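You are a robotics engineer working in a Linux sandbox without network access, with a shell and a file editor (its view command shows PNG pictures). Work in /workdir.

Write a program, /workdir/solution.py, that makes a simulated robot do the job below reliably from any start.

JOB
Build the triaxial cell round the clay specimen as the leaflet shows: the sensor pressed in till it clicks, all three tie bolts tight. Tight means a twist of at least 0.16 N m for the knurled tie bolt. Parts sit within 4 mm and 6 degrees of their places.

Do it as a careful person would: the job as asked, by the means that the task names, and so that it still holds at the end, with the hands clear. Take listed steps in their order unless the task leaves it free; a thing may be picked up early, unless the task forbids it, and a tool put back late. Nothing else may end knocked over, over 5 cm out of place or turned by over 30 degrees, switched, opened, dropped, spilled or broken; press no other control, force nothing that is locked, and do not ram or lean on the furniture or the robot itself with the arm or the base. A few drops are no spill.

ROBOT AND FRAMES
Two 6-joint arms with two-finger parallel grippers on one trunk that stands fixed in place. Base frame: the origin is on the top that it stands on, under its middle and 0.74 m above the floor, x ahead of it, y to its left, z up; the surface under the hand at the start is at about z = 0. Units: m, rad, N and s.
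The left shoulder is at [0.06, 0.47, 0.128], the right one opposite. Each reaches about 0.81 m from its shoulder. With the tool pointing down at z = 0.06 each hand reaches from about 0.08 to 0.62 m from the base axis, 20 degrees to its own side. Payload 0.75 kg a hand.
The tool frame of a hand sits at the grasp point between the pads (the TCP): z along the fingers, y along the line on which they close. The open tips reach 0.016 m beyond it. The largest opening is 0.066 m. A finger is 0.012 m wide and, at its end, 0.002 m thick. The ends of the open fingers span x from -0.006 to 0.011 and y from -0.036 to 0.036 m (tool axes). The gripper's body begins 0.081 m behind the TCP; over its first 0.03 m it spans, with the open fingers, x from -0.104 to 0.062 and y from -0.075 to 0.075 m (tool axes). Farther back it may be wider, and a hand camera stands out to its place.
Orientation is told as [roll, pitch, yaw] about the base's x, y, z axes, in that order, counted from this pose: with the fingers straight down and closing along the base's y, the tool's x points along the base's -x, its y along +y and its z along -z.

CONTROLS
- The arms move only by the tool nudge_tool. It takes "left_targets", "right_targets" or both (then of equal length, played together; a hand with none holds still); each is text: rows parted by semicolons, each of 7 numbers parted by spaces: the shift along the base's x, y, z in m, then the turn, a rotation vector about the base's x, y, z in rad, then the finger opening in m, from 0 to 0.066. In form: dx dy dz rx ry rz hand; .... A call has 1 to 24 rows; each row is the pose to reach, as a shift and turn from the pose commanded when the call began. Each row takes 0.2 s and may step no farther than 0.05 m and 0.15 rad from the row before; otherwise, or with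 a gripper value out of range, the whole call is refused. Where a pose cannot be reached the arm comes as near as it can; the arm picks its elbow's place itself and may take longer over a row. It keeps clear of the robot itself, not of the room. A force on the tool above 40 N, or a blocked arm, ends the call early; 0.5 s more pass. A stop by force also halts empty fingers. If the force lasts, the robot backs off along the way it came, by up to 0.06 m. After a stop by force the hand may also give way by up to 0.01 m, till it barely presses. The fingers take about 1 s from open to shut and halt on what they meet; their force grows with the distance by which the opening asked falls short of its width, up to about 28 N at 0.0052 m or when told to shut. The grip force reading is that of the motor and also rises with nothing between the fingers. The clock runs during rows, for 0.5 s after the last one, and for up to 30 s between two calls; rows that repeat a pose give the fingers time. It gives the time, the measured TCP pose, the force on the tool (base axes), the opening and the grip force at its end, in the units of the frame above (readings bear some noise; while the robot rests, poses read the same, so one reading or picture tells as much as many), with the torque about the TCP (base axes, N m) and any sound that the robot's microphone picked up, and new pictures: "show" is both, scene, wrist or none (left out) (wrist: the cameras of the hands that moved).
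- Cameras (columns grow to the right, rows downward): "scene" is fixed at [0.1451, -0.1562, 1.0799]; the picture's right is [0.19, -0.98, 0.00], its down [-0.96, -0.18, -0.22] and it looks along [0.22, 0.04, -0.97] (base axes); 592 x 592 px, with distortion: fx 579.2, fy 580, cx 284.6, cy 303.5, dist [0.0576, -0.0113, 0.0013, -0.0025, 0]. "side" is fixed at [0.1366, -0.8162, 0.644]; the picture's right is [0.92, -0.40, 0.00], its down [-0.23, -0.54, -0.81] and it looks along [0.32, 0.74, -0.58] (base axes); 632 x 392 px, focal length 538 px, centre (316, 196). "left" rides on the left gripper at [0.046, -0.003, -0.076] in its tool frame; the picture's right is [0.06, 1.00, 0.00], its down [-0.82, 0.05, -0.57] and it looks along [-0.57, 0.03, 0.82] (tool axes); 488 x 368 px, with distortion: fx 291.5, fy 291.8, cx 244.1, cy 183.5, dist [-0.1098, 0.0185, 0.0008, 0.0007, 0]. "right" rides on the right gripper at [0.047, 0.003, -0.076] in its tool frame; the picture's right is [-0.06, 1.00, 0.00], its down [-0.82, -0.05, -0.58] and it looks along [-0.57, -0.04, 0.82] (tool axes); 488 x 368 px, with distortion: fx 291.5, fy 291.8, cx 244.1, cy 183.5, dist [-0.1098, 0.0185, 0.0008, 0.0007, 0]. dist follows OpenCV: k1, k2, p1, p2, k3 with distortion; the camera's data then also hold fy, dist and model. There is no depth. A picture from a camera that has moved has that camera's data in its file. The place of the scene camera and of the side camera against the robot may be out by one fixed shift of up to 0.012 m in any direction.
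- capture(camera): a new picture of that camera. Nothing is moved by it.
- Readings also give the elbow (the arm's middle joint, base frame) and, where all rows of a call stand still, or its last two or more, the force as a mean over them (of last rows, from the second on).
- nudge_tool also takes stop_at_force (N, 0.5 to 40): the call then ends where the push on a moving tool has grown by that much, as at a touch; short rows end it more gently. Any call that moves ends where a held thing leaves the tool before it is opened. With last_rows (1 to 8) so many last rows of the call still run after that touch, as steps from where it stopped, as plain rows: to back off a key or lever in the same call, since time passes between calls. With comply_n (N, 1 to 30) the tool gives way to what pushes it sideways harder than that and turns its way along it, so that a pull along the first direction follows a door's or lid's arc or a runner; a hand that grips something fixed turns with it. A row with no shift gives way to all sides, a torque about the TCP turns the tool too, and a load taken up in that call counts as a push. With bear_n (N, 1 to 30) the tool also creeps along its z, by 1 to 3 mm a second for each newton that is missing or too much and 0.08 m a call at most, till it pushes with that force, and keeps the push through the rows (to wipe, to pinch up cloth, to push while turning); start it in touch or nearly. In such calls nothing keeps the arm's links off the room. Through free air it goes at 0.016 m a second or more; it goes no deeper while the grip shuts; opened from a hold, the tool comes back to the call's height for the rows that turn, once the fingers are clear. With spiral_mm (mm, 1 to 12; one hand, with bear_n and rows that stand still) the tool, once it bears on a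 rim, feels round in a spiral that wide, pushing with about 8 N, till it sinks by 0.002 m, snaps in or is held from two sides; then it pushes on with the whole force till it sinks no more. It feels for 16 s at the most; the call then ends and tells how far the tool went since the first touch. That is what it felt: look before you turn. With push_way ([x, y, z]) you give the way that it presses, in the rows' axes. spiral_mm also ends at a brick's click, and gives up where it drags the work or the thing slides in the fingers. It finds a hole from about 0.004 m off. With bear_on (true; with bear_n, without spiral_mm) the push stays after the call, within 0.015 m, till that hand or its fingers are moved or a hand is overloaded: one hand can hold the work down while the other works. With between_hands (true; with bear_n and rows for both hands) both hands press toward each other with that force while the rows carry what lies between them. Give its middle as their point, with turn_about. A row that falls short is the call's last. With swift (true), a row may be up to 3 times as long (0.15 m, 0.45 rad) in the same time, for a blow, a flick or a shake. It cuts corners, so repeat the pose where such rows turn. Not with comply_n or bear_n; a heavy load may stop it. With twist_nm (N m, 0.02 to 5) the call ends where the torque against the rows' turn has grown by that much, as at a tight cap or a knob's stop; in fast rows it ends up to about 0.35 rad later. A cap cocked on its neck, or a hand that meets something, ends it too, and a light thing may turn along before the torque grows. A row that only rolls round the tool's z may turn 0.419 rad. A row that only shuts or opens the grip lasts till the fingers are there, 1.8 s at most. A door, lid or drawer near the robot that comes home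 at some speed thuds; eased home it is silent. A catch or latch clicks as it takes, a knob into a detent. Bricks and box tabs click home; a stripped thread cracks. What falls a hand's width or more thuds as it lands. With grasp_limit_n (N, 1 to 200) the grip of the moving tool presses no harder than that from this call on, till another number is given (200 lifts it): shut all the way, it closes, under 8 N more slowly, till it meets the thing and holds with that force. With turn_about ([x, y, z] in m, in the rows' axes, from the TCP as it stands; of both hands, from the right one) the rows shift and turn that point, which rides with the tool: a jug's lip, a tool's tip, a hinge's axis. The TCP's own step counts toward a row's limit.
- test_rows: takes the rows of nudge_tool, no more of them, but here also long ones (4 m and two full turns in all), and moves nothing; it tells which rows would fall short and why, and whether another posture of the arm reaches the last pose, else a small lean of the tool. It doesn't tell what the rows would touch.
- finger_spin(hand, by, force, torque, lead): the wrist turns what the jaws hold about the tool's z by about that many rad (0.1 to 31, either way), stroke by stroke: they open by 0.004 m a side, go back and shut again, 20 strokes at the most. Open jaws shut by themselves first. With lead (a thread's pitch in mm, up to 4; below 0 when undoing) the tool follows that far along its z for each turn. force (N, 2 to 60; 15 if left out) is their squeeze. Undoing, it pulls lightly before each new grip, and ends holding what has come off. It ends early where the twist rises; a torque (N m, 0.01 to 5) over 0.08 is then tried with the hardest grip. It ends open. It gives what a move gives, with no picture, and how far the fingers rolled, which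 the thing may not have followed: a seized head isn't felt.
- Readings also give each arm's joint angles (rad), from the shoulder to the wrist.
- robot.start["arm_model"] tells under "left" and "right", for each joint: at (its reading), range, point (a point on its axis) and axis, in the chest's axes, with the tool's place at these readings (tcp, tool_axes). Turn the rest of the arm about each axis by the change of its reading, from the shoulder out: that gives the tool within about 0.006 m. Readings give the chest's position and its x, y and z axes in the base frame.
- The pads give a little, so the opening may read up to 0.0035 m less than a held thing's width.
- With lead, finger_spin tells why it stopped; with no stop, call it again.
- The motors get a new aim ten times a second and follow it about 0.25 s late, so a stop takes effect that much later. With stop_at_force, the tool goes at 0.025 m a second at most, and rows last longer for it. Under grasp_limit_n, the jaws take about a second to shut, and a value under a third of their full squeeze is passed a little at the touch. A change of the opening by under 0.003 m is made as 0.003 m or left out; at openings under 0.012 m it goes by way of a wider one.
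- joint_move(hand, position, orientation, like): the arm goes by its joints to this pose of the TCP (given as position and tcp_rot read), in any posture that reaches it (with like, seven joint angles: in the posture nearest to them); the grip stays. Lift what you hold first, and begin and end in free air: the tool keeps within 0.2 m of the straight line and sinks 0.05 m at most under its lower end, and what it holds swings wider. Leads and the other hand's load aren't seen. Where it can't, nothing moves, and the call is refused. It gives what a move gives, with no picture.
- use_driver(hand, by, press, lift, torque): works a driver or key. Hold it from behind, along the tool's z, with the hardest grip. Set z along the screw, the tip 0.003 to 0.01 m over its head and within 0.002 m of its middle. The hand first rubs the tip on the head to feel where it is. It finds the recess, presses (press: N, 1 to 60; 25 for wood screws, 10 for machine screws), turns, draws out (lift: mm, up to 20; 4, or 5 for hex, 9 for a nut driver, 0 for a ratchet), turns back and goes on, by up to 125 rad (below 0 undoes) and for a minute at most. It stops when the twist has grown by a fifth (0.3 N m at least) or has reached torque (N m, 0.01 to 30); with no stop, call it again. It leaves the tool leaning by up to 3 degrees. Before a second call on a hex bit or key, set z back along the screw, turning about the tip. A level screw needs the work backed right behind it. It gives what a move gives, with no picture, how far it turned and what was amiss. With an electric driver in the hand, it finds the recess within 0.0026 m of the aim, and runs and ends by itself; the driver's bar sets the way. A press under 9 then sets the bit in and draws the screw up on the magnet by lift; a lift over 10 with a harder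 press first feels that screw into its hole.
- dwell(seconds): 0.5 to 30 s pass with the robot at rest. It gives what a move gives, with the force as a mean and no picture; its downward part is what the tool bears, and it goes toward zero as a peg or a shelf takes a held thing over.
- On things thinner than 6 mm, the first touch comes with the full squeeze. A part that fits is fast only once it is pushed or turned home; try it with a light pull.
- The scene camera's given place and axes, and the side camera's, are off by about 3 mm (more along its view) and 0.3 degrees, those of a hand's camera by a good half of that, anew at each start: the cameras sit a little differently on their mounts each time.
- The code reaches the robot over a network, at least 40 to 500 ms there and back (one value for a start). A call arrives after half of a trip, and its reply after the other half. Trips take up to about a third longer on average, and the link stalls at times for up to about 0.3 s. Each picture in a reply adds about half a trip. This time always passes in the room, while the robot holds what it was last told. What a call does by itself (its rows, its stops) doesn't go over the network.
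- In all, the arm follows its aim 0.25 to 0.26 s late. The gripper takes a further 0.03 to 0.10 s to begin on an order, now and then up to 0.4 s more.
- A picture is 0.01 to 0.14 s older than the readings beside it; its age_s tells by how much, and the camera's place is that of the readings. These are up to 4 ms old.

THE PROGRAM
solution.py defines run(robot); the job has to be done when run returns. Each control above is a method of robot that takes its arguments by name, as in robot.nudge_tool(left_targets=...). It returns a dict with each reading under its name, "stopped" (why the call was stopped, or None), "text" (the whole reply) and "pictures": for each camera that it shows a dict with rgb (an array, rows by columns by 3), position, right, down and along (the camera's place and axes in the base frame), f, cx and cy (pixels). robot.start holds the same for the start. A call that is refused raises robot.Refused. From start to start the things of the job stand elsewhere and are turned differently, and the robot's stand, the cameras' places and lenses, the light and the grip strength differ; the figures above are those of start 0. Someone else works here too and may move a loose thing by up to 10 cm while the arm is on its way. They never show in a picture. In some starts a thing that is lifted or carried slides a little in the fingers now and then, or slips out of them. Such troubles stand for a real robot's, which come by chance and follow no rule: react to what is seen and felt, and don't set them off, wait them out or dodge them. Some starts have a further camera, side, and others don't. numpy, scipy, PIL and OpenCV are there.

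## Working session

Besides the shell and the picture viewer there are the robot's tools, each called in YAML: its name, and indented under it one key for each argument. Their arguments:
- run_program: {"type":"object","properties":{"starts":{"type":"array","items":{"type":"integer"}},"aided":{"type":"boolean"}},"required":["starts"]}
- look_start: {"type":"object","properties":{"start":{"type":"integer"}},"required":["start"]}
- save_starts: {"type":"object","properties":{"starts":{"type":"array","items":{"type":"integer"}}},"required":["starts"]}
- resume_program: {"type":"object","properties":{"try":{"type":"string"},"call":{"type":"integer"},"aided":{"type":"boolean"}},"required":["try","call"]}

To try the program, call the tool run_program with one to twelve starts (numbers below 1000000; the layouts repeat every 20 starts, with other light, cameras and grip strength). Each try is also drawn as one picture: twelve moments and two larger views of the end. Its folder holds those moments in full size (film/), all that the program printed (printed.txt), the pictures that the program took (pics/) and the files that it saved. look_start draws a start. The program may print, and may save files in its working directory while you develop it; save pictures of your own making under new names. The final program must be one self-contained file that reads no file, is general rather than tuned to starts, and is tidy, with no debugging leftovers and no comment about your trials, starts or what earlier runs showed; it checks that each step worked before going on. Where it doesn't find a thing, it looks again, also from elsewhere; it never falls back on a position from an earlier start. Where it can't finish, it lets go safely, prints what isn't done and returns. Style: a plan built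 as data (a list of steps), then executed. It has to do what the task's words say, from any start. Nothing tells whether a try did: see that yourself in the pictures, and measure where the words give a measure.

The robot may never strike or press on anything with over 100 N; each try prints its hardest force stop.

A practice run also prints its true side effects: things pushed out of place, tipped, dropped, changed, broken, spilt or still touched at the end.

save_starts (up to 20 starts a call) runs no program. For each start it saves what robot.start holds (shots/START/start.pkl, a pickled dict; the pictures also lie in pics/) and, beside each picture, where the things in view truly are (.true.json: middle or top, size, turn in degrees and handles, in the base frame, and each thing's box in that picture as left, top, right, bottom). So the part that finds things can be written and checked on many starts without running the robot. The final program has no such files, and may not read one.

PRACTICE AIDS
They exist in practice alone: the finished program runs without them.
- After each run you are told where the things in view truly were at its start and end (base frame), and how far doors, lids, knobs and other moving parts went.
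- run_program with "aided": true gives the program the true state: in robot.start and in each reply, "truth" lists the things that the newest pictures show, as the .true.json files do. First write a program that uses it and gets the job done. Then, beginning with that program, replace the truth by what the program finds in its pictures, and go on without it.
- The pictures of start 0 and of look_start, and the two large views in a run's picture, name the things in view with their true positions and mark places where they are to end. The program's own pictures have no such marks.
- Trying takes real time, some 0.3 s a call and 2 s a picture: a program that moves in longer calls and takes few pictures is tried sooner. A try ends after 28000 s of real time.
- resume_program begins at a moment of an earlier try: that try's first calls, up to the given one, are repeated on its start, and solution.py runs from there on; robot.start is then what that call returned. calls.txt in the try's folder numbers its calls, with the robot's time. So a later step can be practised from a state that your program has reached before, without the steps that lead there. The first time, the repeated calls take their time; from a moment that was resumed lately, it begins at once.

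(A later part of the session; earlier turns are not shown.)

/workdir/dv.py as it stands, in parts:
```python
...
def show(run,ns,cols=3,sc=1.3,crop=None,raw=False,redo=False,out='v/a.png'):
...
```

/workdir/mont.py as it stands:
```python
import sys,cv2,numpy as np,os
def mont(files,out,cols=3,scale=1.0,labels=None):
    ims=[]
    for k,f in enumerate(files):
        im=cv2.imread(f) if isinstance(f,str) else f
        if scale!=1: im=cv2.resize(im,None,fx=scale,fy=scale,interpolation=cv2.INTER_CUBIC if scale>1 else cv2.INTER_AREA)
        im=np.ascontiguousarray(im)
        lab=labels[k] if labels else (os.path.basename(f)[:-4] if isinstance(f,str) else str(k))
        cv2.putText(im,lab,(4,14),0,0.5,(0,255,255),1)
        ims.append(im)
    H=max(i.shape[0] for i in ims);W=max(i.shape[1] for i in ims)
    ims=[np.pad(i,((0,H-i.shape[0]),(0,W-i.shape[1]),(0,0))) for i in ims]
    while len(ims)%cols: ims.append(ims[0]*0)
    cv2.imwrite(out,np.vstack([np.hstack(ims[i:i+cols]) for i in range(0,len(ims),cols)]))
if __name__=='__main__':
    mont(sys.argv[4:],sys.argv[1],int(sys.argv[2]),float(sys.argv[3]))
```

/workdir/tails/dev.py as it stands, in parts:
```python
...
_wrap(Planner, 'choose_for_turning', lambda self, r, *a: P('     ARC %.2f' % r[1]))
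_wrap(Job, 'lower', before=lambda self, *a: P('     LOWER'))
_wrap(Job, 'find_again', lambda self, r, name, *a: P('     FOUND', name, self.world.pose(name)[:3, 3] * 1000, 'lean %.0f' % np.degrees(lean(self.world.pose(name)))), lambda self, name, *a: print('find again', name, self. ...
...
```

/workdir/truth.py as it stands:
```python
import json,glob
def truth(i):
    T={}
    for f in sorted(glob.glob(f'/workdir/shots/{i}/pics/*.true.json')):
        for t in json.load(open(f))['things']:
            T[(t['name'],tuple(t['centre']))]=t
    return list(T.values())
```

resume_program:
  try: "023_start121"
  call: 463

```text
start 121: the program ran to its end; ended at 2215 s after 579 calls; force stops 0; side effects: tx ram is still touched; picture: runs/024_start121/film.png
truly, at the start (base frame, m): triaxial cell base middle [0.36, -0.037, 0.021], turned -84.0 degrees; porous stone middle [0.554, 0.004, 0.004], turned 177.0 degrees; clay specimen middle [0.1, 0.067, 0.035], turned 108.0 degrees; porous stone middle [0.491, 0.138, 0.004], turned -120.0 degrees; loading cap middle [0.162, 0.081, 0.008], turned 22.0 degrees; clear tube middle [0.12, 0.163, 0.066], turned -161.0 degrees; head plate middle [0.352, 0.355, 0.018], turned 100.0 degrees; loading ram middle [0.521, -0.058, 0.038], turned 174.0 degrees; pressure sensor middle [0.581, -0.353, 0.012], turned 134.0 degrees; knurled tie bolt middle [0.461, -0.29, 0.095], turned -117.0 degrees; knurled tie bolt middle [0.424, -0.361, 0.095], turned -117.0 degrees; knurled tie bolt middle [0.387, -0.432, 0.095], turned -117.0 degrees; bolt rack middle [0.387, -0.342, 0.024], turned -117.0 degrees
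truly, at the end (base frame, m): triaxial cell base middle [0.36, -0.038, 0.021], turned -83.0 degrees; porous stone middle [0.388, -0.035, 0.124], turned 164.0 degrees; clay specimen middle [0.388, -0.034, 0.085], turned 35.0 degrees; porous stone middle [0.388, -0.035, 0.046], turned -133.0 degrees; loading cap middle [0.388, -0.035, 0.136], turned 9.0 degrees; clear tube middle [0.387, -0.034, 0.09], turned 166.0 degrees; head plate middle [0.387, -0.035, 0.168], turned 36.0 degrees; loading ram middle [0.386, -0.034, 0.229], turned 131.0 degrees; pressure sensor middle [0.277, -0.047, 0.054], turned 111.0 degrees; knurled tie bolt middle [0.432, -0.029, 0.111], turned -3.0 degrees; knurled tie bolt middle [0.359, 0.002, 0.111], turned -92.0 degrees; knurled tie bolt middle [0.368, -0.077, 0.111], turned -24.0 degrees; leaflet middle [0.716, -0.025, 0.133], turned -90.0 degrees; bolt rack middle [0.387, -0.342, 0.024], turned -117.0 degrees
  if not job.carry_out(st):
           ~~~~~~~~~~~~~^^^^
  File "solution.py", line 1915, in carry_out
    self.works[step.work](step)
    ~~~~~~~~~~~~~~~~~~~~~^^^^^^
  File "solution.py", line 1792, in stand
    self.lower(name, seat, step.approach[-1], cameras, aside=UNGUIDED if step.work == 'stack' else GUIDED)
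    ~~~~~~~~~~^^^^^^^^^^^^^^^^^^^^^^^^^^^^^^^^^^^^^^^^^^^^^^^^^^^^^^^^^^^^^^^^^^^^^^^^^^^^^^^^^^^^^^^^^^^^
  File "solution.py", line 1972, in g
    if before: before(self, *a, **k)
               ~~~~~~^^^^^^^^^^^^^^^
TypeError: <lambda>() got an unexpected keyword argument 'aside'

calls 464 664 871 1017 1042
```

```bash
cd /workdir; sed -i "s/_wrap(Job, 'lower', before=lambda self, \*a: /_wrap(Job, 'lower', before=lambda self, *a, **k: /" tails/dev.py; cat t7.py | head -30; for k in 10 11 12; do python3 t7.py 024_start121 $k; done | head -c 5000; ./dk 024_start121 "STEP 13" XXX | head -c 1500
```

```text
from dv import *
import sys,re
run=sys.argv[1];txt=open(f'runs/{run}/dev.txt').read()
for blk in re.split(r'(?=STEP )',txt):
    if 'tighten' not in blk[:30]: continue
    print(blk.split('\n')[0]); tk=re.findall(r'TAKE.*',blk);print(tk[:1])
    cum=0;out=[]
    for s in re.split(r'(?=  \d+ grip [lr] 0 )',blk)[1:int(sys.argv[2])]:
        c=re.findall(r'circle (-?[\d.]+)',s);tz=re.search(r'tz (-?[\d.]+)(.*)',s);o=re.search(r'offset.*\[\s*(\S+)\s+(\S+)\s+(\S+)\s*\]',s)
        if len(c)<2 or not o: out.append('?');continue
        cum+=float(c[1]);out.append('%.0f:%s/%s%s'%(cum,o[3].rstrip(']'),tz[1],'T' if 'torque' in tz[2] else 'F' if 'force' in tz[2] else ''))
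    print(' '.join(out))
STEP 10 tighten bolt 1 call 464 cpu 1 mem 81
['TAKE bolt 1 right cost 3.7 o41 [58.6 37.4]']
2:5.9/0.28 4:5.7/-0.12 6:5.3/0.24 9:4.9/0.22 11:4.5/0.19 13:4.2/0.27 15:4./0.21 17:3.7/0.24 19:3.2/-0.25
STEP 11 tighten bolt 2 call 664 cpu 13 mem 146
['TAKE bolt 2 left cost 2.9 o41 [43.8 37.6]']
2:6.4/0.07 4:6.1/0.04 6:5.7/0.21 8:5.4/0.23 10:5./0.19 12:4.7/0.22 14:4.3/0.00 16:4.1/0.14 18:3.9/0.13
STEP 12 tighten bolt 3 call 871 cpu 24 mem 162
['TAKE bolt 3 right cost 2.1 o41 [45.8 15. ]']
3:6.4/-0.02 5:5.9/-0.10 8:5.4/-0.03 11:5.2/0.04 14:4.6/-0.07 16:4.3/0.17 19:3.8/0.12 22:3.2/0.15 24:2.9/0.07
STEP 10 tighten bolt 1 call 464 cpu 1 mem 81
['TAKE bolt 1 right cost 3.7 o41 [58.6 37.4]']
2:5.9/0.28 4:5.7/-0.12 6:5.3/0.24 9:4.9/0.22 11:4.5/0.19 13:4.2/0.27 15:4./0.21 17:3.7/0.24 19:3.2/-0.25 21:2.8/-0.20
STEP 11 tighten bolt 2 call 664 cpu 13 mem 146
['TAKE bolt 2 left cost 2.9 o41 [43.8 37.6]']
2:6.4/0.07 4:6.1/0.04 6:5.7/0.21 8:5.4/0.23 10:5./0.19 12:4.7/0.22 14:4.3/0.00 16:4.1/0.14 18:3.9/0.13 21:3.5/0.15
STEP 12 tighten bolt 3 call 871 cpu 24 mem 162
['TAKE bolt 3 right cost 2.1 o41 [45.8 15. ]']
3:6.4/-0.02 5:5.9/-0.10 8:5.4/-0.03 11:5.2/0.04 14:4.6/-0.07 16:4.3/0.17 19:3.8/0.12 22:3.2/0.15 24:2.9/0.07 27:2.4/0.15
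STEP 10 tighten bolt 1 call 464 cpu 1 mem 81
['TAKE bolt 1 right cost 3.7 o41 [58.6 37.4]']
2:5.9/0.28 4:5.7/-0.12 6:5.3/0.24 9:4.9/0.22 11:4.5/0.19 13:4.2/0.27 15:4./0.21 17:3.7/0.24 19:3.2/-0.25 21:2.8/-0.20 24:2.5/0.26
STEP 11 tighten bolt 2 call 664 cpu 13 mem 146
['TAKE bolt 2 left cost 2.9 o41 [43.8 37.6]']
2:6.4/0.07 4:6.1/0.04 6:5.7/0.21 8:5.4/0.23 10:5./0.19 12:4.7/0.22 14:4.3/0.00 16:4.1/0.14 18:3.9/0.13 21:3.5/0.15 23:3.2/0.08
STEP 12 tighten bolt 3 call 871 cpu 24 mem 162
['TAKE bolt 3 right cost 2.1 o41 [45.8 15. ]']
3:6.4/-0.02 5:5.9/-0.10 8:5.4/-0.03 11:5.2/0.04 14:4.6/-0.07 16:4.3/0.17 19:3.8/0.12 22:3.2/0.15 24:2.9/0.07 27:2.4/0.15 30:2./0.05

STEP 13 fit ram call 1017 cpu 36 mem 167| 1018 S: be hd sr rm b1 b2 b3|
TAKE ram right cost 1.6 o42 [49.6 37.6]| 1020 R: be rm b1| 1022 R: be rm| 1027 R: be rm| 1029 grip r 0 -> 18.7 24.5| 1031 R: be te rm b1| o[135.4 -21.8 -95.6]~0.9| in hand vs plan [0.9 1.6 1.5 11.5 -13.7 1.9]| 1035 R: rm b1 b2| 1036 L: be hd sr te rm b1 b2| o[0.2 -1.2 71.9]~0.1| 1038 R: hd rm b1 b2| 1039 L: be hd sr te rm b1 b2| o[0.9 0.5 61.7]~0.4| 1041 R: hd rm b1 b2| 1042 L: be hd sr te rm b1 b2| o[-0.8 0.5 48.4]~0.0|!!! if not job.carry_out(st):| ~~~~~~~~~~~~~^^^^| File "solution.py", line 1915, in carry_out| self.works[step.work](step)| ~~~~~~~~~~~~~~~~~~~~~^^^^^^| File "solution.py", line 1792, in stand| self.lower(name, seat, step.approach[-1], cameras, aside=UNGUIDED if step.work == 'stack' else GUIDED)| ~~~~~~~~~~^^^^^^^^^^^^^^^^^^^^^^^^^^^^^^^^^^^^^^^^^^^^^^^^^^^^^^^^^^^^^^^^^^^^^^^^^^^^^^^^^^^^^^^^^^^^| File "solution.py", line 1972, in g| if before: before(self, *a, **k)| ~~~~~~^^^^^^^^^^^^^^^|TypeError: <lambda>() got an unexpected keyword argument 'aside'||
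```

```bash
cd /workdir; python3 t7.py 024_start121 40 | cut -c1-600; ./mk "dict(cap=4000)"
```

```text
STEP 10 tighten bolt 1 call 464 cpu 1 mem 81
['TAKE bolt 1 right cost 3.7 o41 [58.6 37.4]']
2:5.9/0.28 4:5.7/-0.12 6:5.3/0.24 9:4.9/0.22 11:4.5/0.19 13:4.2/0.27 15:4./0.21 17:3.7/0.24 19:3.2/-0.25 21:2.8/-0.20 24:2.5/0.26 26:2.2/0.19 28:1.9/0.14 30:1.5/-0.17 32:1.2/-0.21 34:0.9/-0.08 35:0.6/0.24 37:0.6/0.16 38:0.5/0.32 39:0.5/0.42 40:0.5/0.41
STEP 11 tighten bolt 2 call 664 cpu 13 mem 146
['TAKE bolt 2 left cost 2.9 o41 [43.8 37.6]']
2:6.4/0.07 4:6.1/0.04 6:5.7/0.21 8:5.4/0.23 10:5./0.19 12:4.7/0.22 14:4.3/0.00 16:4.1/0.14 18:3.9/0.13 21:3.5/0.15 23:3.2/0.08 25:2.9/-0.01 27:2.5/-0.04 29:2.2/0.01 31:1.9/-0.07 33:1.6/0.18 34:1.2/-0.07 35:1./-0.16 37:1./0.08 38:0.9/0.15 39:0.9/0.10 41:1./0.06
STEP 12 tighten bolt 3 call 871 cpu 24 mem 162
['TAKE bolt 3 right cost 2.1 o41 [45.8 15. ]']
3:6.4/-0.02 5:5.9/-0.10 8:5.4/-0.03 11:5.2/0.04 14:4.6/-0.07 16:4.3/0.17 19:3.8/0.12 22:3.2/0.15 24:2.9/0.07 27:2.4/0.15 30:2./0.05 32:1.6/0.05 34:1.3/-0.01 35:1.1/0.30 37:1./0.11 38:1./0.12 39:0.8/0.23 40:0.9/0.26
```

run_program:
  starts: [204,206,207,208,209,211,212,213,215,216,217,218]

```text
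start 204: the program ran to its end; ended at 2339 s after 1218 calls; force stops 0; side effects: none; picture: runs/025_start204/film.png
truly, at the start (base frame, m): triaxial cell base middle [0.333, -0.1, 0.021], turned -90.0 degrees; porous stone middle [0.485, -0.045, 0.004], turned 171.0 degrees; clay specimen middle [0.487, 0.211, 0.035], turned -140.0 degrees; porous stone middle [0.111, -0.004, 0.004], turned 155.0 degrees; loading cap middle [0.219, 0.071, 0.008], turned 123.0 degrees; clear tube middle [0.294, 0.083, 0.066], turned 171.0 degrees; head plate middle [0.251, 0.27, 0.018], turned -73.0 degrees; loading ram middle [0.489, -0.138, 0.038], turned -169.0 degrees; pressure sensor middle [0.171, -0.155, 0.012], turned 163.0 degrees; knurled tie bolt middle [0.361, -0.317, 0.095], turned -103.0 degrees; knurled tie bolt middle [0.343, -0.395, 0.095], turned -103.0 degrees; knurled tie bolt middle [0.324, -0.473, 0.095], turned -103.0 degrees; bolt rack middle [0.302, -0.386, 0.024], turned -103.0 degrees; leaflet middle [0.654, -0.075, 0.133], turned -92.0 degrees
truly, at the end (base frame, m): triaxial cell base middle [0.333, -0.1, 0.021], turned -90.0 degrees; porous stone middle [0.36, -0.099, 0.124], turned -179.0 degrees; clay specimen middle [0.36, -0.1, 0.085], turned 175.0 degrees; porous stone middle [0.361, -0.099, 0.046], turned 165.0 degrees; loading cap middle [0.359, -0.101, 0.136], turned 173.0 degrees; clear tube middle [0.36, -0.1, 0.09], turned 149.0 degrees; head plate middle [0.36, -0.1, 0.168], turned 30.0 degrees; loading ram middle [0.36, -0.101, 0.181], turned 131.0 degrees; pressure sensor middle [0.25, -0.1, 0.054], turned 110.0 degrees; knurled tie bolt middle [0.406, -0.1, 0.111], turned -112.0 degrees; knurled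 tie bolt middle [0.337, -0.06, 0.111], turned 124.0 degrees; knurled tie bolt middle [0.337, -0.14, 0.111], turned -20.0 degrees; bolt rack middle [0.302, -0.386, 0.024], turned -103.0 degrees
start bolt 2: the thread of the bolt 2 does not catch
start bolt 2: the bolt 2 does not go down on its seat
start bolt 2: the bolt 2 is not where it was
find again bolt 2 610
calls 46 79 112 141 175 237 272 308 349 715 757 923 1060 1178 1218

start 206: the program ran to its end; ended at 2914 s after 1290 calls; force stops 0; side effects: none; picture: runs/025_start206/film.png
truly, at the start (base frame, m): triaxial cell base middle [0.474, -0.037, 0.021], turned 4.0 degrees; porous stone middle [0.306, -0.075, 0.004], turned 31.0 degrees; clay specimen middle [0.284, 0.164, 0.035], turned 159.0 degrees; porous stone middle [0.444, 0.157, 0.004], turned -60.0 degrees; loading cap middle [0.514, 0.124, 0.008], turned 84.0 degrees; clear tube middle [0.268, 0.021, 0.066], turned 123.0 degrees; head plate middle [0.458, 0.358, 0.018], turned -13.0 degrees; loading ram middle [0.496, -0.329, 0.038], turned -137.0 degrees; pressure sensor middle [0.473, -0.268, 0.012], turned -133.0 degrees; knurled tie bolt middle [0.388, -0.253, 0.095], turned -113.0 degrees; knurled tie bolt middle [0.357, -0.327, 0.095], turned -113.0 degrees; knurled tie bolt middle [0.326, -0.401, 0.095], turned -113.0 degrees; bolt rack middle [0.319, -0.311, 0.024], turned -113.0 degrees
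truly, at the end (base frame, m): triaxial cell base middle [0.474, -0.037, 0.021], turned 4.0 degrees; porous stone middle [0.474, -0.009, 0.046], turned 27.0 degrees; clay specimen middle [0.472, -0.011, 0.085], turned -157.0 degrees; porous stone middle [0.473, -0.013, 0.124], turned -98.0 degrees; loading cap middle [0.472, -0.012, 0.136], turned 89.0 degrees; clear tube middle [0.473, -0.011, 0.09], turned 88.0 degrees; head plate middle [0.472, -0.011, 0.168], turned 4.0 degrees; loading ram middle [0.472, -0.011, 0.181], turned -152.0 degrees; pressure sensor middle [0.48, -0.12, 0.054], turned 164.0 degrees; knurled tie bolt middle [0.469, 0.035, 0.111], turned -3.0 degrees; knurled tie bolt middle [0.434, -0.036, 0.111], turned -79.0 degrees; knurled tie bolt middle [0.514, -0.031, 0.111], turned -28.0 degrees; bolt rack middle [0.319, -0.311, 0.024], turned -113.0 degrees
press in sensor: the sensor has left the hand
find again sensor 94
calls 46 131 169 201 257 290 337 374 424 472 526 753 993 1252 1290

start 207: the program ran to its end; ended at 2102 s after 955 calls; force stops 0; side effects: none; picture: runs/025_start207/film.png
truly, at the start (base frame, m): triaxial cell base middle [0.322, -0.016, 0.021], turned -110.0 degrees; porous stone middle [0.036, 0.111, 0.004], turned 17.0 degrees; clay specimen middle [0.113, 0.25, 0.035], turned -114.0 degrees; porous stone middle [0.106, 0.047, 0.004], turned -5.0 degrees; loading cap middle [0.178, 0.403, 0.008], turned 105.0 degrees; clear tube middle [0.452, 0.176, 0.066], turned -71.0 degrees; head plate middle [0.281, 0.202, 0.018], turned 78.0 degrees; loading ram middle [0.241, -0.251, 0.038], turned 116.0 degrees; pressure sensor middle [0.5, -0.036, 0.012], turned -154.0 degrees; knurled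 tie bolt middle [0.483, -0.21, 0.095], turned -89.0 degrees; knurled tie bolt middle [0.484, -0.29, 0.095], turned -89.0 degrees; knurled tie bolt middle [0.485, -0.37, 0.095], turned -89.0 degrees; bolt rack middle [0.443, -0.291, 0.024], turned -89.0 degrees; leaflet middle [0.659, 0.006, 0.133], turned -94.0 degrees
truly, at the end (base frame, m): triaxial cell base middle [0.323, -0.016, 0.021], turned -111.0 degrees; porous stone middle [0.347, -0.025, 0.124], turned -3.0 degrees; clay specimen middle [0.348, -0.025, 0.085], turned -103.0 degrees; porous stone middle [0.347, -0.026, 0.046], turned 34.0 degrees; loading cap middle [0.348, -0.026, 0.136], turned -125.0 degrees; clear tube middle [0.348, -0.026, 0.09], turned -91.0 degrees; head plate middle [0.348, -0.027, 0.168], turned 9.0 degrees; loading ram middle [0.348, -0.026, 0.181], turned 144.0 degrees; pressure sensor middle [0.245, 0.014, 0.054], turned -29.0 degrees; knurled tie bolt middle [0.39, -0.043, 0.111], turned -36.0 degrees; knurled tie bolt middle [0.34, 0.019, 0.111], turned 9.0 degrees; knurled tie bolt middle [0.312, -0.055, 0.111], turned -65.0 degrees
calls 46 103 139 171 202 233 267 300 343 401 444 629 811 916 955

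start 208: the program ran to its end; ended at 1925 s after 913 calls; force stops 0; side effects: none; picture: runs/025_start208/film.png
truly, at the start (base frame, m): triaxial cell base middle [0.26, -0.032, 0.021], turned -171.0 degrees; porous stone middle [0.058, 0.178, 0.004], turned -28.0 degrees; clay specimen middle [0.044, 0.097, 0.035], turned 101.0 degrees; porous stone middle [0.14, 0.148, 0.004], turned 159.0 degrees; loading cap middle [0.354, 0.174, 0.008], turned -76.0 degrees; clear tube middle [0.279, 0.154, 0.066], turned -13.0 degrees; head plate middle [0.465, 0.324, 0.018], turned 8.0 degrees; loading ram middle [0.277, -0.43, 0.038], turned -170.0 degrees; pressure sensor middle [0.446, -0.07, 0.012], turned 33.0 degrees; knurled tie bolt middle [0.376, -0.195, 0.095], turned -91.0 degrees; knurled tie bolt middle [0.375, -0.275, 0.095], turned -91.0 degrees; knurled tie bolt middle [0.374, -0.355, 0.095], turned -91.0 degrees; bolt rack middle [0.334, -0.275, 0.024], turned -91.0 degrees; leaflet middle [0.617, -0.06, 0.133], turned -89.0 degrees
truly, at the end (base frame, m): triaxial cell base middle [0.26, -0.032, 0.021], turned -171.0 degrees; porous stone middle [0.265, -0.06, 0.124], turned 21.0 degrees; clay specimen middle [0.265, -0.059, 0.085], turned 100.0 degrees; porous stone middle [0.265, -0.06, 0.046], turned 159.0 degrees; loading cap middle [0.264, -0.058, 0.136], turned -47.0 degrees; clear tube middle [0.265, -0.058, 0.09], turned -16.0 degrees; head plate middle [0.265, -0.058, 0.168], turned -51.0 degrees; loading ram middle [0.265, -0.058, 0.181], turned -121.0 degrees; pressure sensor middle [0.247, 0.05, 0.054], turned 136.0 degrees; knurled tie bolt middle [0.272, -0.103, 0.111], turned -30.0 degrees; knurled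 tie bolt middle [0.3, -0.029, 0.111], turned -93.0 degrees; knurled tie bolt middle [0.221, -0.042, 0.111], turned 19.0 degrees; bolt rack middle [0.334, -0.275, 0.024], turned -91.0 degrees
calls 49 88 124 168 208 262 301 333 375 417 463 583 762 876 913

start 209: the program ran to its end; ended at 2400 s after 990 calls; force stops 0; side effects: none; picture: runs/025_start209/film.png
truly, at the start (base frame, m): triaxial cell base middle [0.364, -0.094, 0.021], turned -91.0 degrees; porous stone middle [0.311, 0.065, 0.004], turned 17.0 degrees; clay specimen middle [0.116, 0.197, 0.035], turned -50.0 degrees; porous stone middle [0.118, 0.054, 0.004], turned -173.0 degrees; loading cap middle [0.126, -0.022, 0.008], turned -54.0 degrees; clear tube middle [0.347, 0.214, 0.066], turned 32.0 degrees; head plate middle [0.233, 0.336, 0.018], turned -178.0 degrees; loading ram middle [0.519, -0.29, 0.038], turned 34.0 degrees; pressure sensor middle [0.236, -0.344, 0.012], turned 110.0 degrees; knurled tie bolt middle [0.441, -0.26, 0.095], turned -90.0 degrees; knurled tie bolt middle [0.441, -0.34, 0.095], turned -90.0 degrees; knurled tie bolt middle [0.441, -0.42, 0.095], turned -90.0 degrees; bolt rack middle [0.4, -0.34, 0.024], turned -90.0 degrees; leaflet middle [0.623, -0.012, 0.133], turned -91.0 degrees
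truly, at the end (base frame, m): triaxial cell base middle [0.364, -0.094, 0.021], turned -91.0 degrees; porous stone middle [0.39, -0.095, 0.124], turned -13.0 degrees; clay specimen middle [0.39, -0.095, 0.085], turned -73.0 degrees; porous stone middle [0.391, -0.094, 0.046], turned 173.0 degrees; loading cap middle [0.389, -0.096, 0.136], turned -124.0 degrees; clear tube middle [0.391, -0.095, 0.09], turned -18.0 degrees; head plate middle [0.391, -0.095, 0.168], turned -91.0 degrees; loading ram middle [0.391, -0.094, 0.181], turned -9.0 degrees; pressure sensor middle [0.281, -0.092, 0.054], turned 115.0 degrees; knurled tie bolt middle [0.437, -0.095, 0.111], turned -99.0 degrees; knurled tie bolt middle [0.368, -0.054, 0.111], turned 8.0 degrees; knurled tie bolt middle [0.367, -0.134, 0.111], turned -31.0 degrees; bolt rack middle [0.4, -0.34, 0.024], turned -90.0 degrees
fit ram: the ram has left the hand
find again ram 947
calls 48 81 118 153 198 231 272 320 365 414 460 641 812 933 990

start 211: the program ran to its end; ended at 1881 s after 961 calls; force stops 0; side effects: none; picture: runs/025_start211/film.png
truly, at the start (base frame, m): triaxial cell base middle [0.297, -0.092, 0.021], turned -84.0 degrees; porous stone middle [0.143, 0.042, 0.004], turned 175.0 degrees; clay specimen middle [0.493, 0.058, 0.035], turned 3.0 degrees; porous stone middle [0.34, 0.307, 0.004], turned 124.0 degrees; loading cap middle [0.23, 0.177, 0.008], turned 30.0 degrees; clear tube middle [0.475, 0.133, 0.066], turned 7.0 degrees; head plate middle [0.449, 0.271, 0.018], turned 82.0 degrees; loading ram middle [0.441, -0.143, 0.038], turned 10.0 degrees; pressure sensor middle [0.483, -0.401, 0.012], turned -63.0 degrees; knurled tie bolt middle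 [0.37, -0.306, 0.095], turned -101.0 degrees; knurled tie bolt middle [0.354, -0.385, 0.095], turned -101.0 degrees; knurled tie bolt middle [0.339, -0.463, 0.095], turned -101.0 degrees; bolt rack middle [0.314, -0.376, 0.024], turned -101.0 degrees; leaflet middle [0.652, -0.193, 0.133], turned -86.0 degrees
truly, at the end (base frame, m): triaxial cell base middle [0.297, -0.092, 0.021], turned -84.0 degrees; porous stone middle [0.325, -0.089, 0.046], turned 140.0 degrees; clay specimen middle [0.325, -0.092, 0.085], turned -30.0 degrees; porous stone middle [0.323, -0.091, 0.124], turned 60.0 degrees; loading cap middle [0.324, -0.09, 0.136], turned -24.0 degrees; clear tube middle [0.323, -0.09, 0.09], turned -47.0 degrees; head plate middle [0.324, -0.09, 0.168], turned 36.0 degrees; loading ram middle [0.324, -0.089, 0.181], turned -23.0 degrees; pressure sensor middle [0.214, -0.101, 0.054], turned 87.0 degrees; knurled tie bolt middle [0.369, -0.084, 0.111], turned -102.0 degrees; knurled tie bolt middle [0.296, -0.052, 0.111], turned -58.0 degrees; knurled tie bolt middle [0.305, -0.131, 0.111], turned -4.0 degrees; bolt rack middle [0.314, -0.376, 0.024], turned -101.0 degrees
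calls 50 112 158 201 233 280 314 347 400 443 507 679 814 917 961

start 212: the program ran to its end; ended at 1379 s after 839 calls; force stops 0; side effects: none; picture: runs/025_start212/film.png
truly, at the start (base frame, m): triaxial cell base middle [0.312, -0.081, 0.021], turned -88.0 degrees; porous stone middle [0.233, 0.087, 0.004], turned 79.0 degrees; clay specimen middle [0.497, -0.101, 0.035], turned 126.0 degrees; porous stone middle [0.219, 0.254, 0.004], turned -115.0 degrees; loading cap middle [0.128, -0.013, 0.008], turned 69.0 degrees; clear tube middle [0.416, 0.109, 0.066], turned -69.0 degrees; head plate middle [0.49, 0.245, 0.018], turned 120.0 degrees; loading ram middle [0.337, -0.459, 0.046], turned -45.0 degrees; pressure sensor middle [0.506, -0.219, 0.012], turned 59.0 degrees; knurled tie bolt middle [0.431, -0.289, 0.095], turned -97.0 degrees; knurled tie bolt middle [0.422, -0.369, 0.095], turned -97.0 degrees; knurled tie bolt middle [0.412, -0.449, 0.095], turned -97.0 degrees; bolt rack middle [0.381, -0.364, 0.024], turned -97.0 degrees; leaflet middle [0.686, -0.099, 0.133], turned -90.0 degrees
truly, at the end (base frame, m): triaxial cell base middle [0.312, -0.081, 0.021], turned -88.0 degrees; porous stone middle [0.338, -0.081, 0.046], turned 62.0 degrees; clay specimen middle [0.336, -0.08, 0.085], turned 141.0 degrees; porous stone middle [0.337, -0.078, 0.124], turned -161.0 degrees; loading cap middle [0.335, -0.08, 0.136], turned 12.0 degrees; clear tube middle [0.339, -0.081, 0.09], turned -113.0 degrees; head plate middle [0.339, -0.082, 0.168], turned 10.0 degrees; loading ram middle [0.337, -0.459, 0.046], turned -45.0 degrees; pressure sensor middle [0.228, -0.084, 0.054], turned 101.0 degrees; knurled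 tie bolt middle [0.384, -0.093, 0.121], turned -97.0 degrees; knurled tie bolt middle [0.422, -0.369, 0.095], turned -97.0 degrees; knurled tie bolt middle [0.412, -0.449, 0.095], turned -97.0 degrees; bolt rack middle [0.381, -0.364, 0.024], turned -97.0 degrees
start bolt 1: the thread of the bolt 1 does not catch
start bolt 1: the thread of the bolt 1 does not catch
start bolt 1: the thread of the bolt 1 does not catch
start bolt 1: the thread of the bolt 1 does not catch
start bolt 1: the bolt 1 is not where it was
find again bolt 1 710
start bolt 1: the bolt 1 does not stand in its insert
find again bolt 1 831
GAVE UP start bolt 1
calls 49 93 127 157 196 228 273 304 839

start 213: the program ran to its end; ended at 2443 s after 1008 calls; force stops 1, the hardest at 40 N; side effects: none; picture: runs/025_start213/film.png
truly, at the start (base frame, m): triaxial cell base middle [0.28, -0.037, 0.021], turned -94.0 degrees; porous stone middle [0.094, -0.16, 0.004], turned 70.0 degrees; clay specimen middle [0.112, -0.079, 0.035], turned 136.0 degrees; porous stone middle [0.103, 0.023, 0.004], turned 172.0 degrees; loading cap middle [0.174, 0.249, 0.008], turned 132.0 degrees; clear tube middle [0.454, 0.006, 0.066], turned 166.0 degrees; head plate middle [0.023, 0.215, 0.018], turned 119.0 degrees; loading ram middle [0.421, -0.18, 0.038], turned -108.0 degrees; pressure sensor middle [0.162, -0.307, 0.012], turned -24.0 degrees; knurled tie bolt middle [0.374, -0.289, 0.095], turned -91.0 degrees; knurled tie bolt middle [0.372, -0.369, 0.095], turned -91.0 degrees; knurled tie bolt middle [0.37, -0.449, 0.095], turned -91.0 degrees; bolt rack middle [0.331, -0.368, 0.024], turned -91.0 degrees; leaflet middle [0.625, -0.056, 0.133], turned -87.0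 degrees
truly, at the end (base frame, m): triaxial cell base middle [0.28, -0.037, 0.021], turned -94.0 degrees; porous stone middle [0.309, -0.037, 0.046], turned 37.0 degrees; clay specimen middle [0.31, -0.038, 0.085], turned 103.0 degrees; porous stone middle [0.308, -0.04, 0.124], turned 59.0 degrees; loading cap middle [0.306, -0.04, 0.136], turned 97.0 degrees; clear tube middle [0.306, -0.039, 0.09], turned 163.0 degrees; head plate middle [0.307, -0.039, 0.168], turned 146.0 degrees; loading ram middle [0.307, -0.039, 0.181], turned -121.0 degrees; pressure sensor middle [0.197, -0.031, 0.054], turned -14.0 degrees; knurled tie bolt middle [0.352, -0.042, 0.111], turned -54.0 degrees; knurled tie bolt middle [0.286, 0.002, 0.111], turned 6.0 degrees; knurled tie bolt middle [0.28, -0.077, 0.111], turned 116.0 degrees; bolt rack middle [0.331, -0.368, 0.024], turned -91.0 degrees
press in sensor: the hand was stopped on its way to the sensor
find again sensor 58
calls 49 142 175 207 259 305 343 381 427 469 514 700 868 970 1008

start 215: the program ran to its end; ended at 324 s after 78 calls; force stops 0; side effects: none; picture: runs/025_start215/film.png
truly, at the start (base frame, m): triaxial cell base middle [0.201, -0.012, 0.021], turned -82.0 degrees; porous stone middle [0.356, -0.074, 0.004], turned -177.0 degrees; clay specimen middle [0.391, 0.254, 0.035], turned -67.0 degrees; porous stone middle [0.335, 0.4, 0.004], turned -77.0 degrees; loading cap middle [0.427, 0.318, 0.008], turned 151.0 degrees; clear tube middle [0.474, -0.128, 0.066], turned 138.0 degrees; head plate middle [0.495, 0.11, 0.018], turned 165.0 degrees; loading ram middle [0.549, -0.123, 0.038], turned 3.0 degrees; pressure sensor middle [0.351, -0.26, 0.012], turned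 -124.0 degrees; knurled tie bolt middle [0.506, -0.246, 0.095], turned -90.0 degrees; knurled tie bolt middle [0.505, -0.326, 0.095], turned -90.0 degrees; knurled tie bolt middle [0.505, -0.406, 0.095], turned -90.0 degrees; bolt rack middle [0.464, -0.326, 0.024], turned -90.0 degrees
truly, at the end (base frame, m): triaxial cell base middle [0.201, -0.012, 0.021], turned -82.0 degrees; porous stone middle [0.356, -0.074, 0.004], turned -177.0 degrees; clay specimen middle [0.391, 0.254, 0.035], turned -67.0 degrees; porous stone middle [0.335, 0.4, 0.004], turned -77.0 degrees; loading cap middle [0.427, 0.318, 0.008], turned 151.0 degrees; clear tube middle [0.474, -0.128, 0.066], turned 138.0 degrees; head plate middle [0.495, 0.11, 0.018], turned 165.0 degrees; loading ram middle [0.549, -0.123, 0.038], turned 3.0 degrees; pressure sensor middle [0.351, -0.26, 0.012], turned -124.0 degrees; knurled tie bolt middle [0.506, -0.246, 0.095], turned -90.0 degrees; knurled tie bolt middle [0.505, -0.326, 0.095], turned -90.0 degrees; knurled tie bolt middle [0.505, -0.406, 0.095], turned -90.0 degrees; bolt rack middle [0.464, -0.326, 0.024], turned -90.0 degrees; leaflet middle [0.71, -0.011, 0.133], turned -88.0 degrees
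Traceback (most recent call last):
  File "solution.py", line 2022, in run
    job.survey()
    ~~~~~~~~~~^^
  File "solution.py", line 1547, in survey
    self.search(name, views, [name == 'sensor'])
    ~~~~~~~~~~~^^^^^^^^^^^^^^^^^^^^^^^^^^^^^^^^^
  File "solution.py", line 1520, in search
    raise Trouble(f'the {name} is nowhere to be seen')
<run_path>.Trouble: the stone 2 is nowhere to be seen

calls 78

start 216: the program ran to its end; ended at 2049 s after 975 calls; force stops 0; side effects: none; picture: runs/025_start216/film.png
truly, at the start (base frame, m): triaxial cell base middle [0.339, -0.089, 0.021], turned -90.0 degrees; porous stone middle [0.092, -0.038, 0.004], turned 97.0 degrees; clay specimen middle [0.502, -0.01, 0.035], turned 130.0 degrees; porous stone middle [0.457, 0.164, 0.004], turned -153.0 degrees; loading cap middle [0.146, 0.218, 0.008], turned 169.0 degrees; clear tube middle [0.278, 0.072, 0.066], turned -100.0 degrees; head plate middle [0.294, 0.24, 0.018], turned 144.0 degrees; loading ram middle [0.513, -0.156, 0.038], turned -144.0 degrees; pressure sensor middle [0.291, -0.272, 0.012], turned -68.0 degrees; knurled tie bolt middle [0.507, -0.289, 0.095], turned -106.0 degrees; knurled tie bolt middle [0.486, -0.366, 0.095], turned -106.0 degrees; knurled tie bolt middle [0.464, -0.443, 0.095], turned -106.0 degrees
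truly, at the end (base frame, m): triaxial cell base middle [0.339, -0.089, 0.021], turned -90.0 degrees; porous stone middle [0.367, -0.089, 0.046], turned -113.0 degrees; clay specimen middle [0.366, -0.09, 0.085], turned 130.0 degrees; porous stone middle [0.365, -0.09, 0.124], turned -139.0 degrees; loading cap middle [0.366, -0.089, 0.136], turned 140.0 degrees; clear tube middle [0.366, -0.089, 0.09], turned -119.0 degrees; head plate middle [0.366, -0.089, 0.168], turned 150.0 degrees; loading ram middle [0.365, -0.089, 0.181], turned 176.0 degrees; pressure sensor middle [0.255, -0.089, 0.054], turned 97.0 degrees; knurled tie bolt middle [0.411, -0.089, 0.111], turned -91.0 degrees; knurled tie bolt middle [0.342, -0.049, 0.111], turned 11.0 degrees; knurled tie bolt middle [0.342, -0.129, 0.111], turned -40.0 degrees; bolt rack middle [0.446, -0.355, 0.024], turned -106.0 degrees
calls 45 84 125 159 214 251 301 340 388 431 479 670 832 937 975

start 217: the program ran to its end; ended at 1880 s after 881 calls; force stops 0; side effects: none; picture: runs/025_start217/film.png
truly, at the start (base frame, m): triaxial cell base middle [0.38, -0.078, 0.021], turned 180.0 degrees; porous stone middle [0.121, 0.17, 0.004], turned 112.0 degrees; clay specimen middle [0.201, -0.027, 0.035], turned 110.0 degrees; porous stone middle [0.234, 0.101, 0.004], turned -94.0 degrees; loading cap middle [0.104, 0.036, 0.008], turned 14.0 degrees; clear tube middle [0.465, 0.196, 0.066], turned 69.0 degrees; head plate middle [0.339, 0.238, 0.018], turned 16.0 degrees; loading ram middle [0.245, -0.272, 0.038], turned 107.0 degrees; pressure sensor middle [0.359, -0.419, 0.02], turned -19.0 degrees; knurled tie bolt middle [0.481, -0.289, 0.095], turned -119.0 degrees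; knurled tie bolt middle [0.442, -0.359, 0.095], turned -119.0 degrees; knurled tie bolt middle [0.403, -0.429, 0.095], turned -119.0 degrees; bolt rack middle [0.406, -0.339, 0.024], turned -119.0 degrees; leaflet middle [0.672, -0.078, 0.133], turned -90.0 degrees
truly, at the end (base frame, m): triaxial cell base middle [0.38, -0.078, 0.021], turned 180.0 degrees; porous stone middle [0.381, -0.103, 0.124], turned 92.0 degrees; clay specimen middle [0.381, -0.103, 0.085], turned 90.0 degrees; porous stone middle [0.381, -0.104, 0.046], turned -104.0 degrees; loading cap middle [0.379, -0.105, 0.136], turned -66.0 degrees; clear tube middle [0.38, -0.104, 0.09], turned 9.0 degrees; head plate middle [0.38, -0.105, 0.168], turned -61.0 degrees; loading ram middle [0.38, -0.104, 0.181], turned 97.0 degrees; pressure sensor middle [0.38, 0.005, 0.054], turned 121.0 degrees; knurled tie bolt middle [0.38, -0.151, 0.111], turned -62.0 degrees; knurled tie bolt middle [0.42, -0.082, 0.111], turned -106.0 degrees; knurled tie bolt middle [0.34, -0.081, 0.111], turned 0.0 degrees; bolt rack middle [0.406, -0.339, 0.024], turned -119.0 degrees
calls 48 85 118 146 175 212 258 294 336 382 425 538 739 844 881

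start 218: the program ran to its end; ended at 1841 s after 788 calls; force stops 0; side effects: none; picture: runs/025_start218/film.png
truly, at the start (base frame, m): triaxial cell base middle [0.203, -0.048, 0.021], turned 176.0 degrees; porous stone middle [0.449, -0.1, 0.004], turned 11.0 degrees; clay specimen middle [0.389, -0.117, 0.035], turned 97.0 degrees; porous stone middle [0.223, 0.188, 0.004], turned 107.0 degrees; loading cap middle [0.431, 0.35, 0.008], turned -102.0 degrees; clear tube middle [0.301, 0.165, 0.066], turned 19.0 degrees; head plate middle [0.092, 0.287, 0.018], turned -157.0 degrees; loading ram middle [0.249, -0.316, 0.038], turned -90.0 degrees; pressure sensor middle [0.459, -0.499, 0.012], turned 102.0 degrees; knurled tie bolt middle [0.485, -0.262, 0.095], turned -104.0 degrees; knurled tie bolt middle [0.466, -0.34, 0.095], turned -104.0 degrees; knurled tie bolt middle [0.447, -0.418, 0.095], turned -104.0 degrees; bolt rack middle [0.426, -0.33, 0.024], turned -104.0 degrees; leaflet middle [0.66, -0.128, 0.133], turned -95.0 degrees
truly, at the end (base frame, m): triaxial cell base middle [0.203, -0.048, 0.021], turned 176.0 degrees; porous stone middle [0.201, -0.074, 0.124], turned 87.0 degrees; clay specimen middle [0.201, -0.074, 0.085], turned 123.0 degrees; porous stone middle [0.201, -0.074, 0.046], turned 44.0 degrees; loading cap middle [0.201, -0.075, 0.136], turned 163.0 degrees; clear tube middle [0.201, -0.074, 0.09], turned -26.0 degrees; head plate middle [0.201, -0.075, 0.168], turned -64.0 degrees; loading ram middle [0.201, -0.075, 0.181], turned -24.0 degrees; pressure sensor middle [0.208, 0.035, 0.054], turned -134.0 degrees; knurled tie bolt middle [0.197, -0.121, 0.111], turned -33.0 degrees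; knurled tie bolt middle [0.242, -0.055, 0.111], turned 6.0 degrees; knurled tie bolt middle [0.163, -0.049, 0.111], turned -28.0 degrees; bolt rack middle [0.426, -0.33, 0.024], turned -104.0 degrees
calls 49 89 119 148 188 218 252 285 330 373 420 528 637 749 788
```

```bash
cd /workdir; ./dk 025_start212 "STEP 7" XXX | head -c 3500; echo; ./dk 025_start204 "STEP 8" "STEP 9" | head -c 3000
```

```text
STEP 7 start bolt 1 call 304 cpu 83 mem 299| 305 S: be hd sr|
TAKE bolt 1 right cost 1.9 o49 [27.3 14.3]| 307 R: be te b1| 309 R: be b1| 311 R: be b1| 312 grip r 0 -> 26.9 24.9| 314 R: be te b1| o[45. -210.8 26.]~0.7| in hand vs plan [-0.4 1.5 0.2 8.6 2.2 0.2]| 318 R: hd b1| 319 L: be hd te rm b1 b2| o[24.9 1.3 22.2]~0.2| 321 R: hd b1| 322 L: be hd te rm b1 b2| o[23.4 -0.2 9.9]~0.3| 326 R: hd b1| 327 L: be hd te rm b1 b2| o[17.9 0.7 10.]~0.3| 330 R: hd b1| 331 L: be hd te rm b1 b2| o[8.6 0.9 13.3]~0.2| 334 R: hd b1| 335 L: be hd te rm b1 b2| o[0.1 0.5 11.3]~0.2| LOWER| 337 R: hd b1| 338 L: be hd te rm b1 b2| o[2.2 3.6 0.9]~1.6| 341 R: hd b1| o[1.3 3. 9.4]~1.7| 344 R: hd b1| 345 L: be hd te rm b1 b2| o[1. 1.3 10.1]~0.3| 347 R: hd b1| 348 L: be hd te rm b1 b2| o[0.2 0.3 9.8]~0.2| 350 R: hd b1| 351 L: be hd te rm b1 b2| o[0.8 1.2 4.1]~0.4| 353 R: hd b1| 354 L: be hd te rm b1 b2| o[4.4 7.9 4.5]~2.4| 357 R: hd b1| o[6.3 9. 11.6]~2.9| 361 R: hd b1| 362 L: be hd te rm b1 b2| o[1.9 2.1 10.4]~0.5| 366 R: hd b1| 367 L: be hd te rm b1 b2| o[1.9 2.2 11.2]~1.6| 370 R: b1 BAD head| 371 L: be te rm b1 b2 BAD head| o[-0.8 0.7 9.2]~2.6| 373 R: b1 BAD head| 374 L: be te rm b1 b2 BAD head| o[-1.1 -0.7 -3.7]~2.5| circle -1.80| circle 1.80| 380 R: hd b1| 381 L: be hd te rm b1 b2| o[2.8 1.5 0.4]~3.5| LOWER| 383 R: b1 BAD head| 384 L: be hd te rm b1 b2| o[-0. 0. -1.6]~4.4| circle -2.10| circle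 2.10| 390 R: hd b1| 391 L: be hd te rm b1 b2| o[2.6 1.1 2.1]~5.0| LOWER| 393 R: hd b1| 394 L: be hd te rm b1 b2| o[1.3 1.4 0.9]~6.3| circle -2.45| circle 2.45| 400 R: hd b1| 401 L: be hd te rm b1 b2| o[2.9 -4.6 5.5]~5.4|!!! start bolt 1: the thread of the bolt 1 does not catch| 407 S: be hd sr rm b2 b3| 411 R: be hd b1| 412 L: be hd te rm b1 b2| o[28.3 -2.2 26.]~7.0| 414 R: be hd te b1| 415 L: be hd te rm b1 b2| o[22.8 -0.5 11.8]~6.7| 417 R: be hd te b1| 418 L: be hd te rm b1 b2| o[16.1 -0.1 8.5]~6.6| 420 R: be hd te b1| 421 L: be hd te rm b1 b2| o[17.2 0.8 9.1]~6.7| 425 R: be b1 BAD head| 426 L: be te rm b1 b2 BAD head| o[9.9 -0.3 11.2]~7.0| 429 R: be b1 BAD head| 430 L: be te rm b1 b2 BAD head| o[9.5 -0.4 11.4]~6.9| 434 R: be b1 BAD head| 435 L: be rm b1 b2 BAD head tube| o[9.3 -0.1 10.2]~6.9| 437 R: be b1 BAD head| 438 L: be rm b1 b2 BAD head tube| o[-0.3 -0.8 9.9]~6.8| LOWER| 440 R: be b1 BAD head| 441 L: be rm b1 b2 BAD head tube| o[0.8 1.1 2.6]~7.1| 443 R: be b1 BAD head| 444 L: be rm b1 b2 BAD head tube| o[1. 0.8 2.1]~6.9| circle -2.45| circle 2.45| 450 R: be b1 BAD head| 451 L: be rm b1 b2 BAD head tube| o[0.7 -0. 5.5]~6.4| LOWER| 453 R: be b1 BAD head| 454 L: be rm b1 b2 BAD head tube| o[0.9 1.1 2.8]~7.2| 456 R: be b1 BAD head| 457 L: be rm b1 b2 BAD head tube| o[1. 0.9 2.4]~7.0| circle -2.45| circle 2.45| 463 R: be b1 BAD head| 464 L: be rm b1 b2 BAD head tube| o[0.8 -0.4 5.6]~6.7| LOWER| 466 R: be b1 BAD head| 467 L: be rm b1 b2 BAD head tube| o[1.3 1.1 2.8]~7.1| 469 R: be b1 BAD head| 470 L: be rm b1 b2 BAD head tube| o[1.3 1.2 2.6]~7.1| circle -2.45| circle 2.45| 476 R: be b1 BAD head| 477 L: be rm b1 b2 BAD head tube| o[1.2 1.9 5.6]~6.8|!!! start bolt 1: the thread of the bolt 1 does not catch| 484 R: be te b1| o[45.7 -208.9 40.1]~0.9| 486 R: be te b1| o[46.1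 -210.3 27.7]~0.8| 490 R: be te b1| o[45.1 -210. 23.8]~0.9| 493 R: be te b1| o[45.6 -211.6 24.5]~0.9| LOWER| 498 R: be b1| o[45.7 -211. -21.]~1.2| 499 grip r 41 -> 41.0 0.0| 501 R: be te b1| o[45.7 -210.3 -20.]~1.3| 502 S: be sr b2 BAD head|
TAKE bolt 1 right cost 1.2 o49 [-103.1 -7.3]| 504 R: b1 b2 b

STEP 8 start bolt 2 call 349 cpu 100 mem 303| 350 S: be hd sr b2 b3|
TAKE bolt 2 right cost 1.2 o49 [31.6 14.9]| 353 R: be sr rm b2| 355 R: rm b2| 357 R: rm b2| 358 grip r 0 -> 27.099999999999998 23.9| 360 R: be sr b2| o[5.9 -334.3 28.2]~0.8| in hand vs plan [1.3 -1. -0.1 -3.2 -3.5 1.2]| 364 R: hd b2| 365 L: be hd sr te rm b1 b2| o[-13.4 21.7 25.2]~0.6| 367 R: hd b2| 368 L: be hd sr te rm b1 b2| o[-11.8 20.9 10.2]~0.4| 372 R: hd b2| 373 L: be hd sr te rm b1 b2| o[-8.5 15.2 11.4]~0.4| 376 R: hd b1 b2| 377 L: be hd sr te rm b1 b2| o[-4. 6.6 12.]~0.5| 379 R: hd b1 b2| 380 L: be hd sr te rm b1 b2| o[-0.3 -0.4 9.]~0.3| LOWER| 382 R: hd b1 b2| 383 L: be hd sr te rm b1 b2| o[2.1 3.8 0.7]~1.7| 386 R: hd b1 b2| o[1.7 7.5 13.2]~2.7| 388 R: hd b1 b2| 389 L: be hd sr te rm b1 b2| o[2.7 1.8 11.6]~1.1| 391 R: hd b1 b2| 392 L: be hd sr te rm b1 b2| o[1.2 2.3 11.4]~0.9| 395 R: hd b1 b2| 396 L: be hd sr te rm b1 b2| o[0.4 0.8 10.]~0.6| 398 R: hd b1 b2| 399 L: be hd sr te rm b1 b2| o[1.6 4.9 3.6]~2.1| 402 R: hd b1 b2| o[1.6 6. 11.2]~2.5| 405 R: hd b1 b2| 406 L: be hd sr te rm b1 b2| o[0.7 1.1 10.1]~0.7| 409 R: hd b1 b2| 410 L: be hd sr te rm b1 b2| o[0.2 1.9 11.7]~0.7| 413 R: b1 b2 BAD head| 414 L: be sr te rm b1 b2 BAD head| o[-0.1 1.1 10.1]~0.8| 416 R: hd b1 b2| 417 L: be sr te rm b1 b2 BAD head| o[0.2 2.2 -3.1]~1.4| circle -2.45| circle 2.45| 423 R: hd b1 b2| 424 L: be hd sr te rm b1 b2| o[1.5 4. 1.3]~1.5| LOWER| 426 R: hd b1 b2| 427 L: be hd sr te rm b1 b2| o[0.8 2.6 -0.3]~1.0| circle -2.45|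 circle 2.45| 433 R: hd b1 b2| 434 L: be hd sr te rm b1 b2| o[1.7 4.7 2.]~1.3| LOWER| 436 R: b1 b2 BAD head| 437 L: be hd sr te rm b1 b2| o[-0. 0.8 -3.1]~1.2| circle -2.45| circle 2.45| 443 R: b1 b2 BAD head| 444 L: be hd sr te rm b1 b2| o[0.6 2.7 -0.1]~2.2|!!! start bolt 2: the thread of the bolt 2 does not catch| 450 S: be sr rm b3| 453 R: b2 BAD head| 454 L: be hd sr te rm b1 b2| o[-8.5 13. 24.4]~1.6| 456 R: b2 BAD head| 457 L: be hd sr te rm b1 b2| o[-13.4 17.9 9.8]~0.5| 459 R: b2 BAD head| 460 L: be hd sr te rm b1 b2| o[-12.2 19.5 10.]~0.5| 463 R: b2 BAD head| 464 L: be hd sr te rm b1 b2| o[-8.2 13.9 9.1]~0.7| 468 R: hd b1 b2| 469 L: be hd sr te rm b1 b2| o[-1.3 5.3 9.9]~1.6| 473 R: b1 b2 BAD head| 474 L: be hd sr te rm b1 b2| o[-1.6 6.8 11.8]~0.8| 478 R: hd b1 b2| 479 L: be hd sr te rm b1 b2| o[-2.7 6.7 11.3]~0.8| 481 R: hd b1 b2| 482 L: be hd sr te rm b1 b2| o[-0.1 1.9 11.2]~1.0| 486 R: hd b1 b2| 487 L: be hd sr te rm b1 b2| o[-0.2 2.3 10.5]~1.1| 490 R: hd b1 b2| 491 L: be hd sr te rm b1 b2| o[-0.1 1.6 10.4]~0.9| LOWER| 493 R: hd b1 b2| 494 L: be hd sr te rm b1 b2| o[-0.5 1. 3.]~1.1| 496 R: hd b1 b2| 497 L: be hd sr te rm b1 b2| o[-0.1 1.2 3.1]~1.3| 500 R: b1 b2 BAD head| o[-3.5 -1.9 10.5]~1.0| 503 R: hd b1 b2| 504 L: be hd sr te rm b1 b2| o[1.1 0.6 11.9]~1.4| 508 R: hd b1 b2| 509 L: be hd sr te rm b1 b2| o[-1.1 -0.4 12.3]~0.7| 511 R: hd b1 b2| 512 L: be hd sr te rm b1 b2| o[0.2 1.1 3.5]~1.4| 514 R: hd b1 b2| 515 L: be hd sr te rm b1 b2| o[4.3 8.1 3.9]~3.5| 518 R: h
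```

```bash
cd /workdir; python3 -c "
from dv import *
show('025_start212',[334,335,337,338,350,351,354,374,384],3,1.25)"; sed -n '/^  333 /,/^  357 /p' runs/025_start212/dev.txt | grep move
```

```text
  333 move r 1 rows t=592 miss [-0.6  0.5  0.3] 
  336 move r 3 rows t=595 miss [ 0.3 -0.9  2.1] tz 0.00 
  339 move r 3 rows t=597 miss [-0.6 -0.2 -2.2] tz 0.02 
  340 move r 1 rows t=599 miss [-0.7 -0.8 -1.6] tz 0.02 
  342 move r 1 rows t=601 miss [-0.4 -1.5  1.4] 
  343 move r 1 rows t=602 miss [ 0.6 -0.2 -0.5] 
  346 move r 1 rows t=604 miss [ 0.2 -0.3 -0.6] 
  349 move r 3 rows t=607 miss [0.2 0.  5.2] tz -0.02 
  352 move r 2 rows t=610 miss [2.4 1.6 8.8] tz -0.01 
  355 move r 3 rows t=612 miss [-0.3 -0.5 -1.1] tz 0.02 
  356 move r 1 rows t=614 miss [0.3 0.4 1.1] tz 0.01 
```

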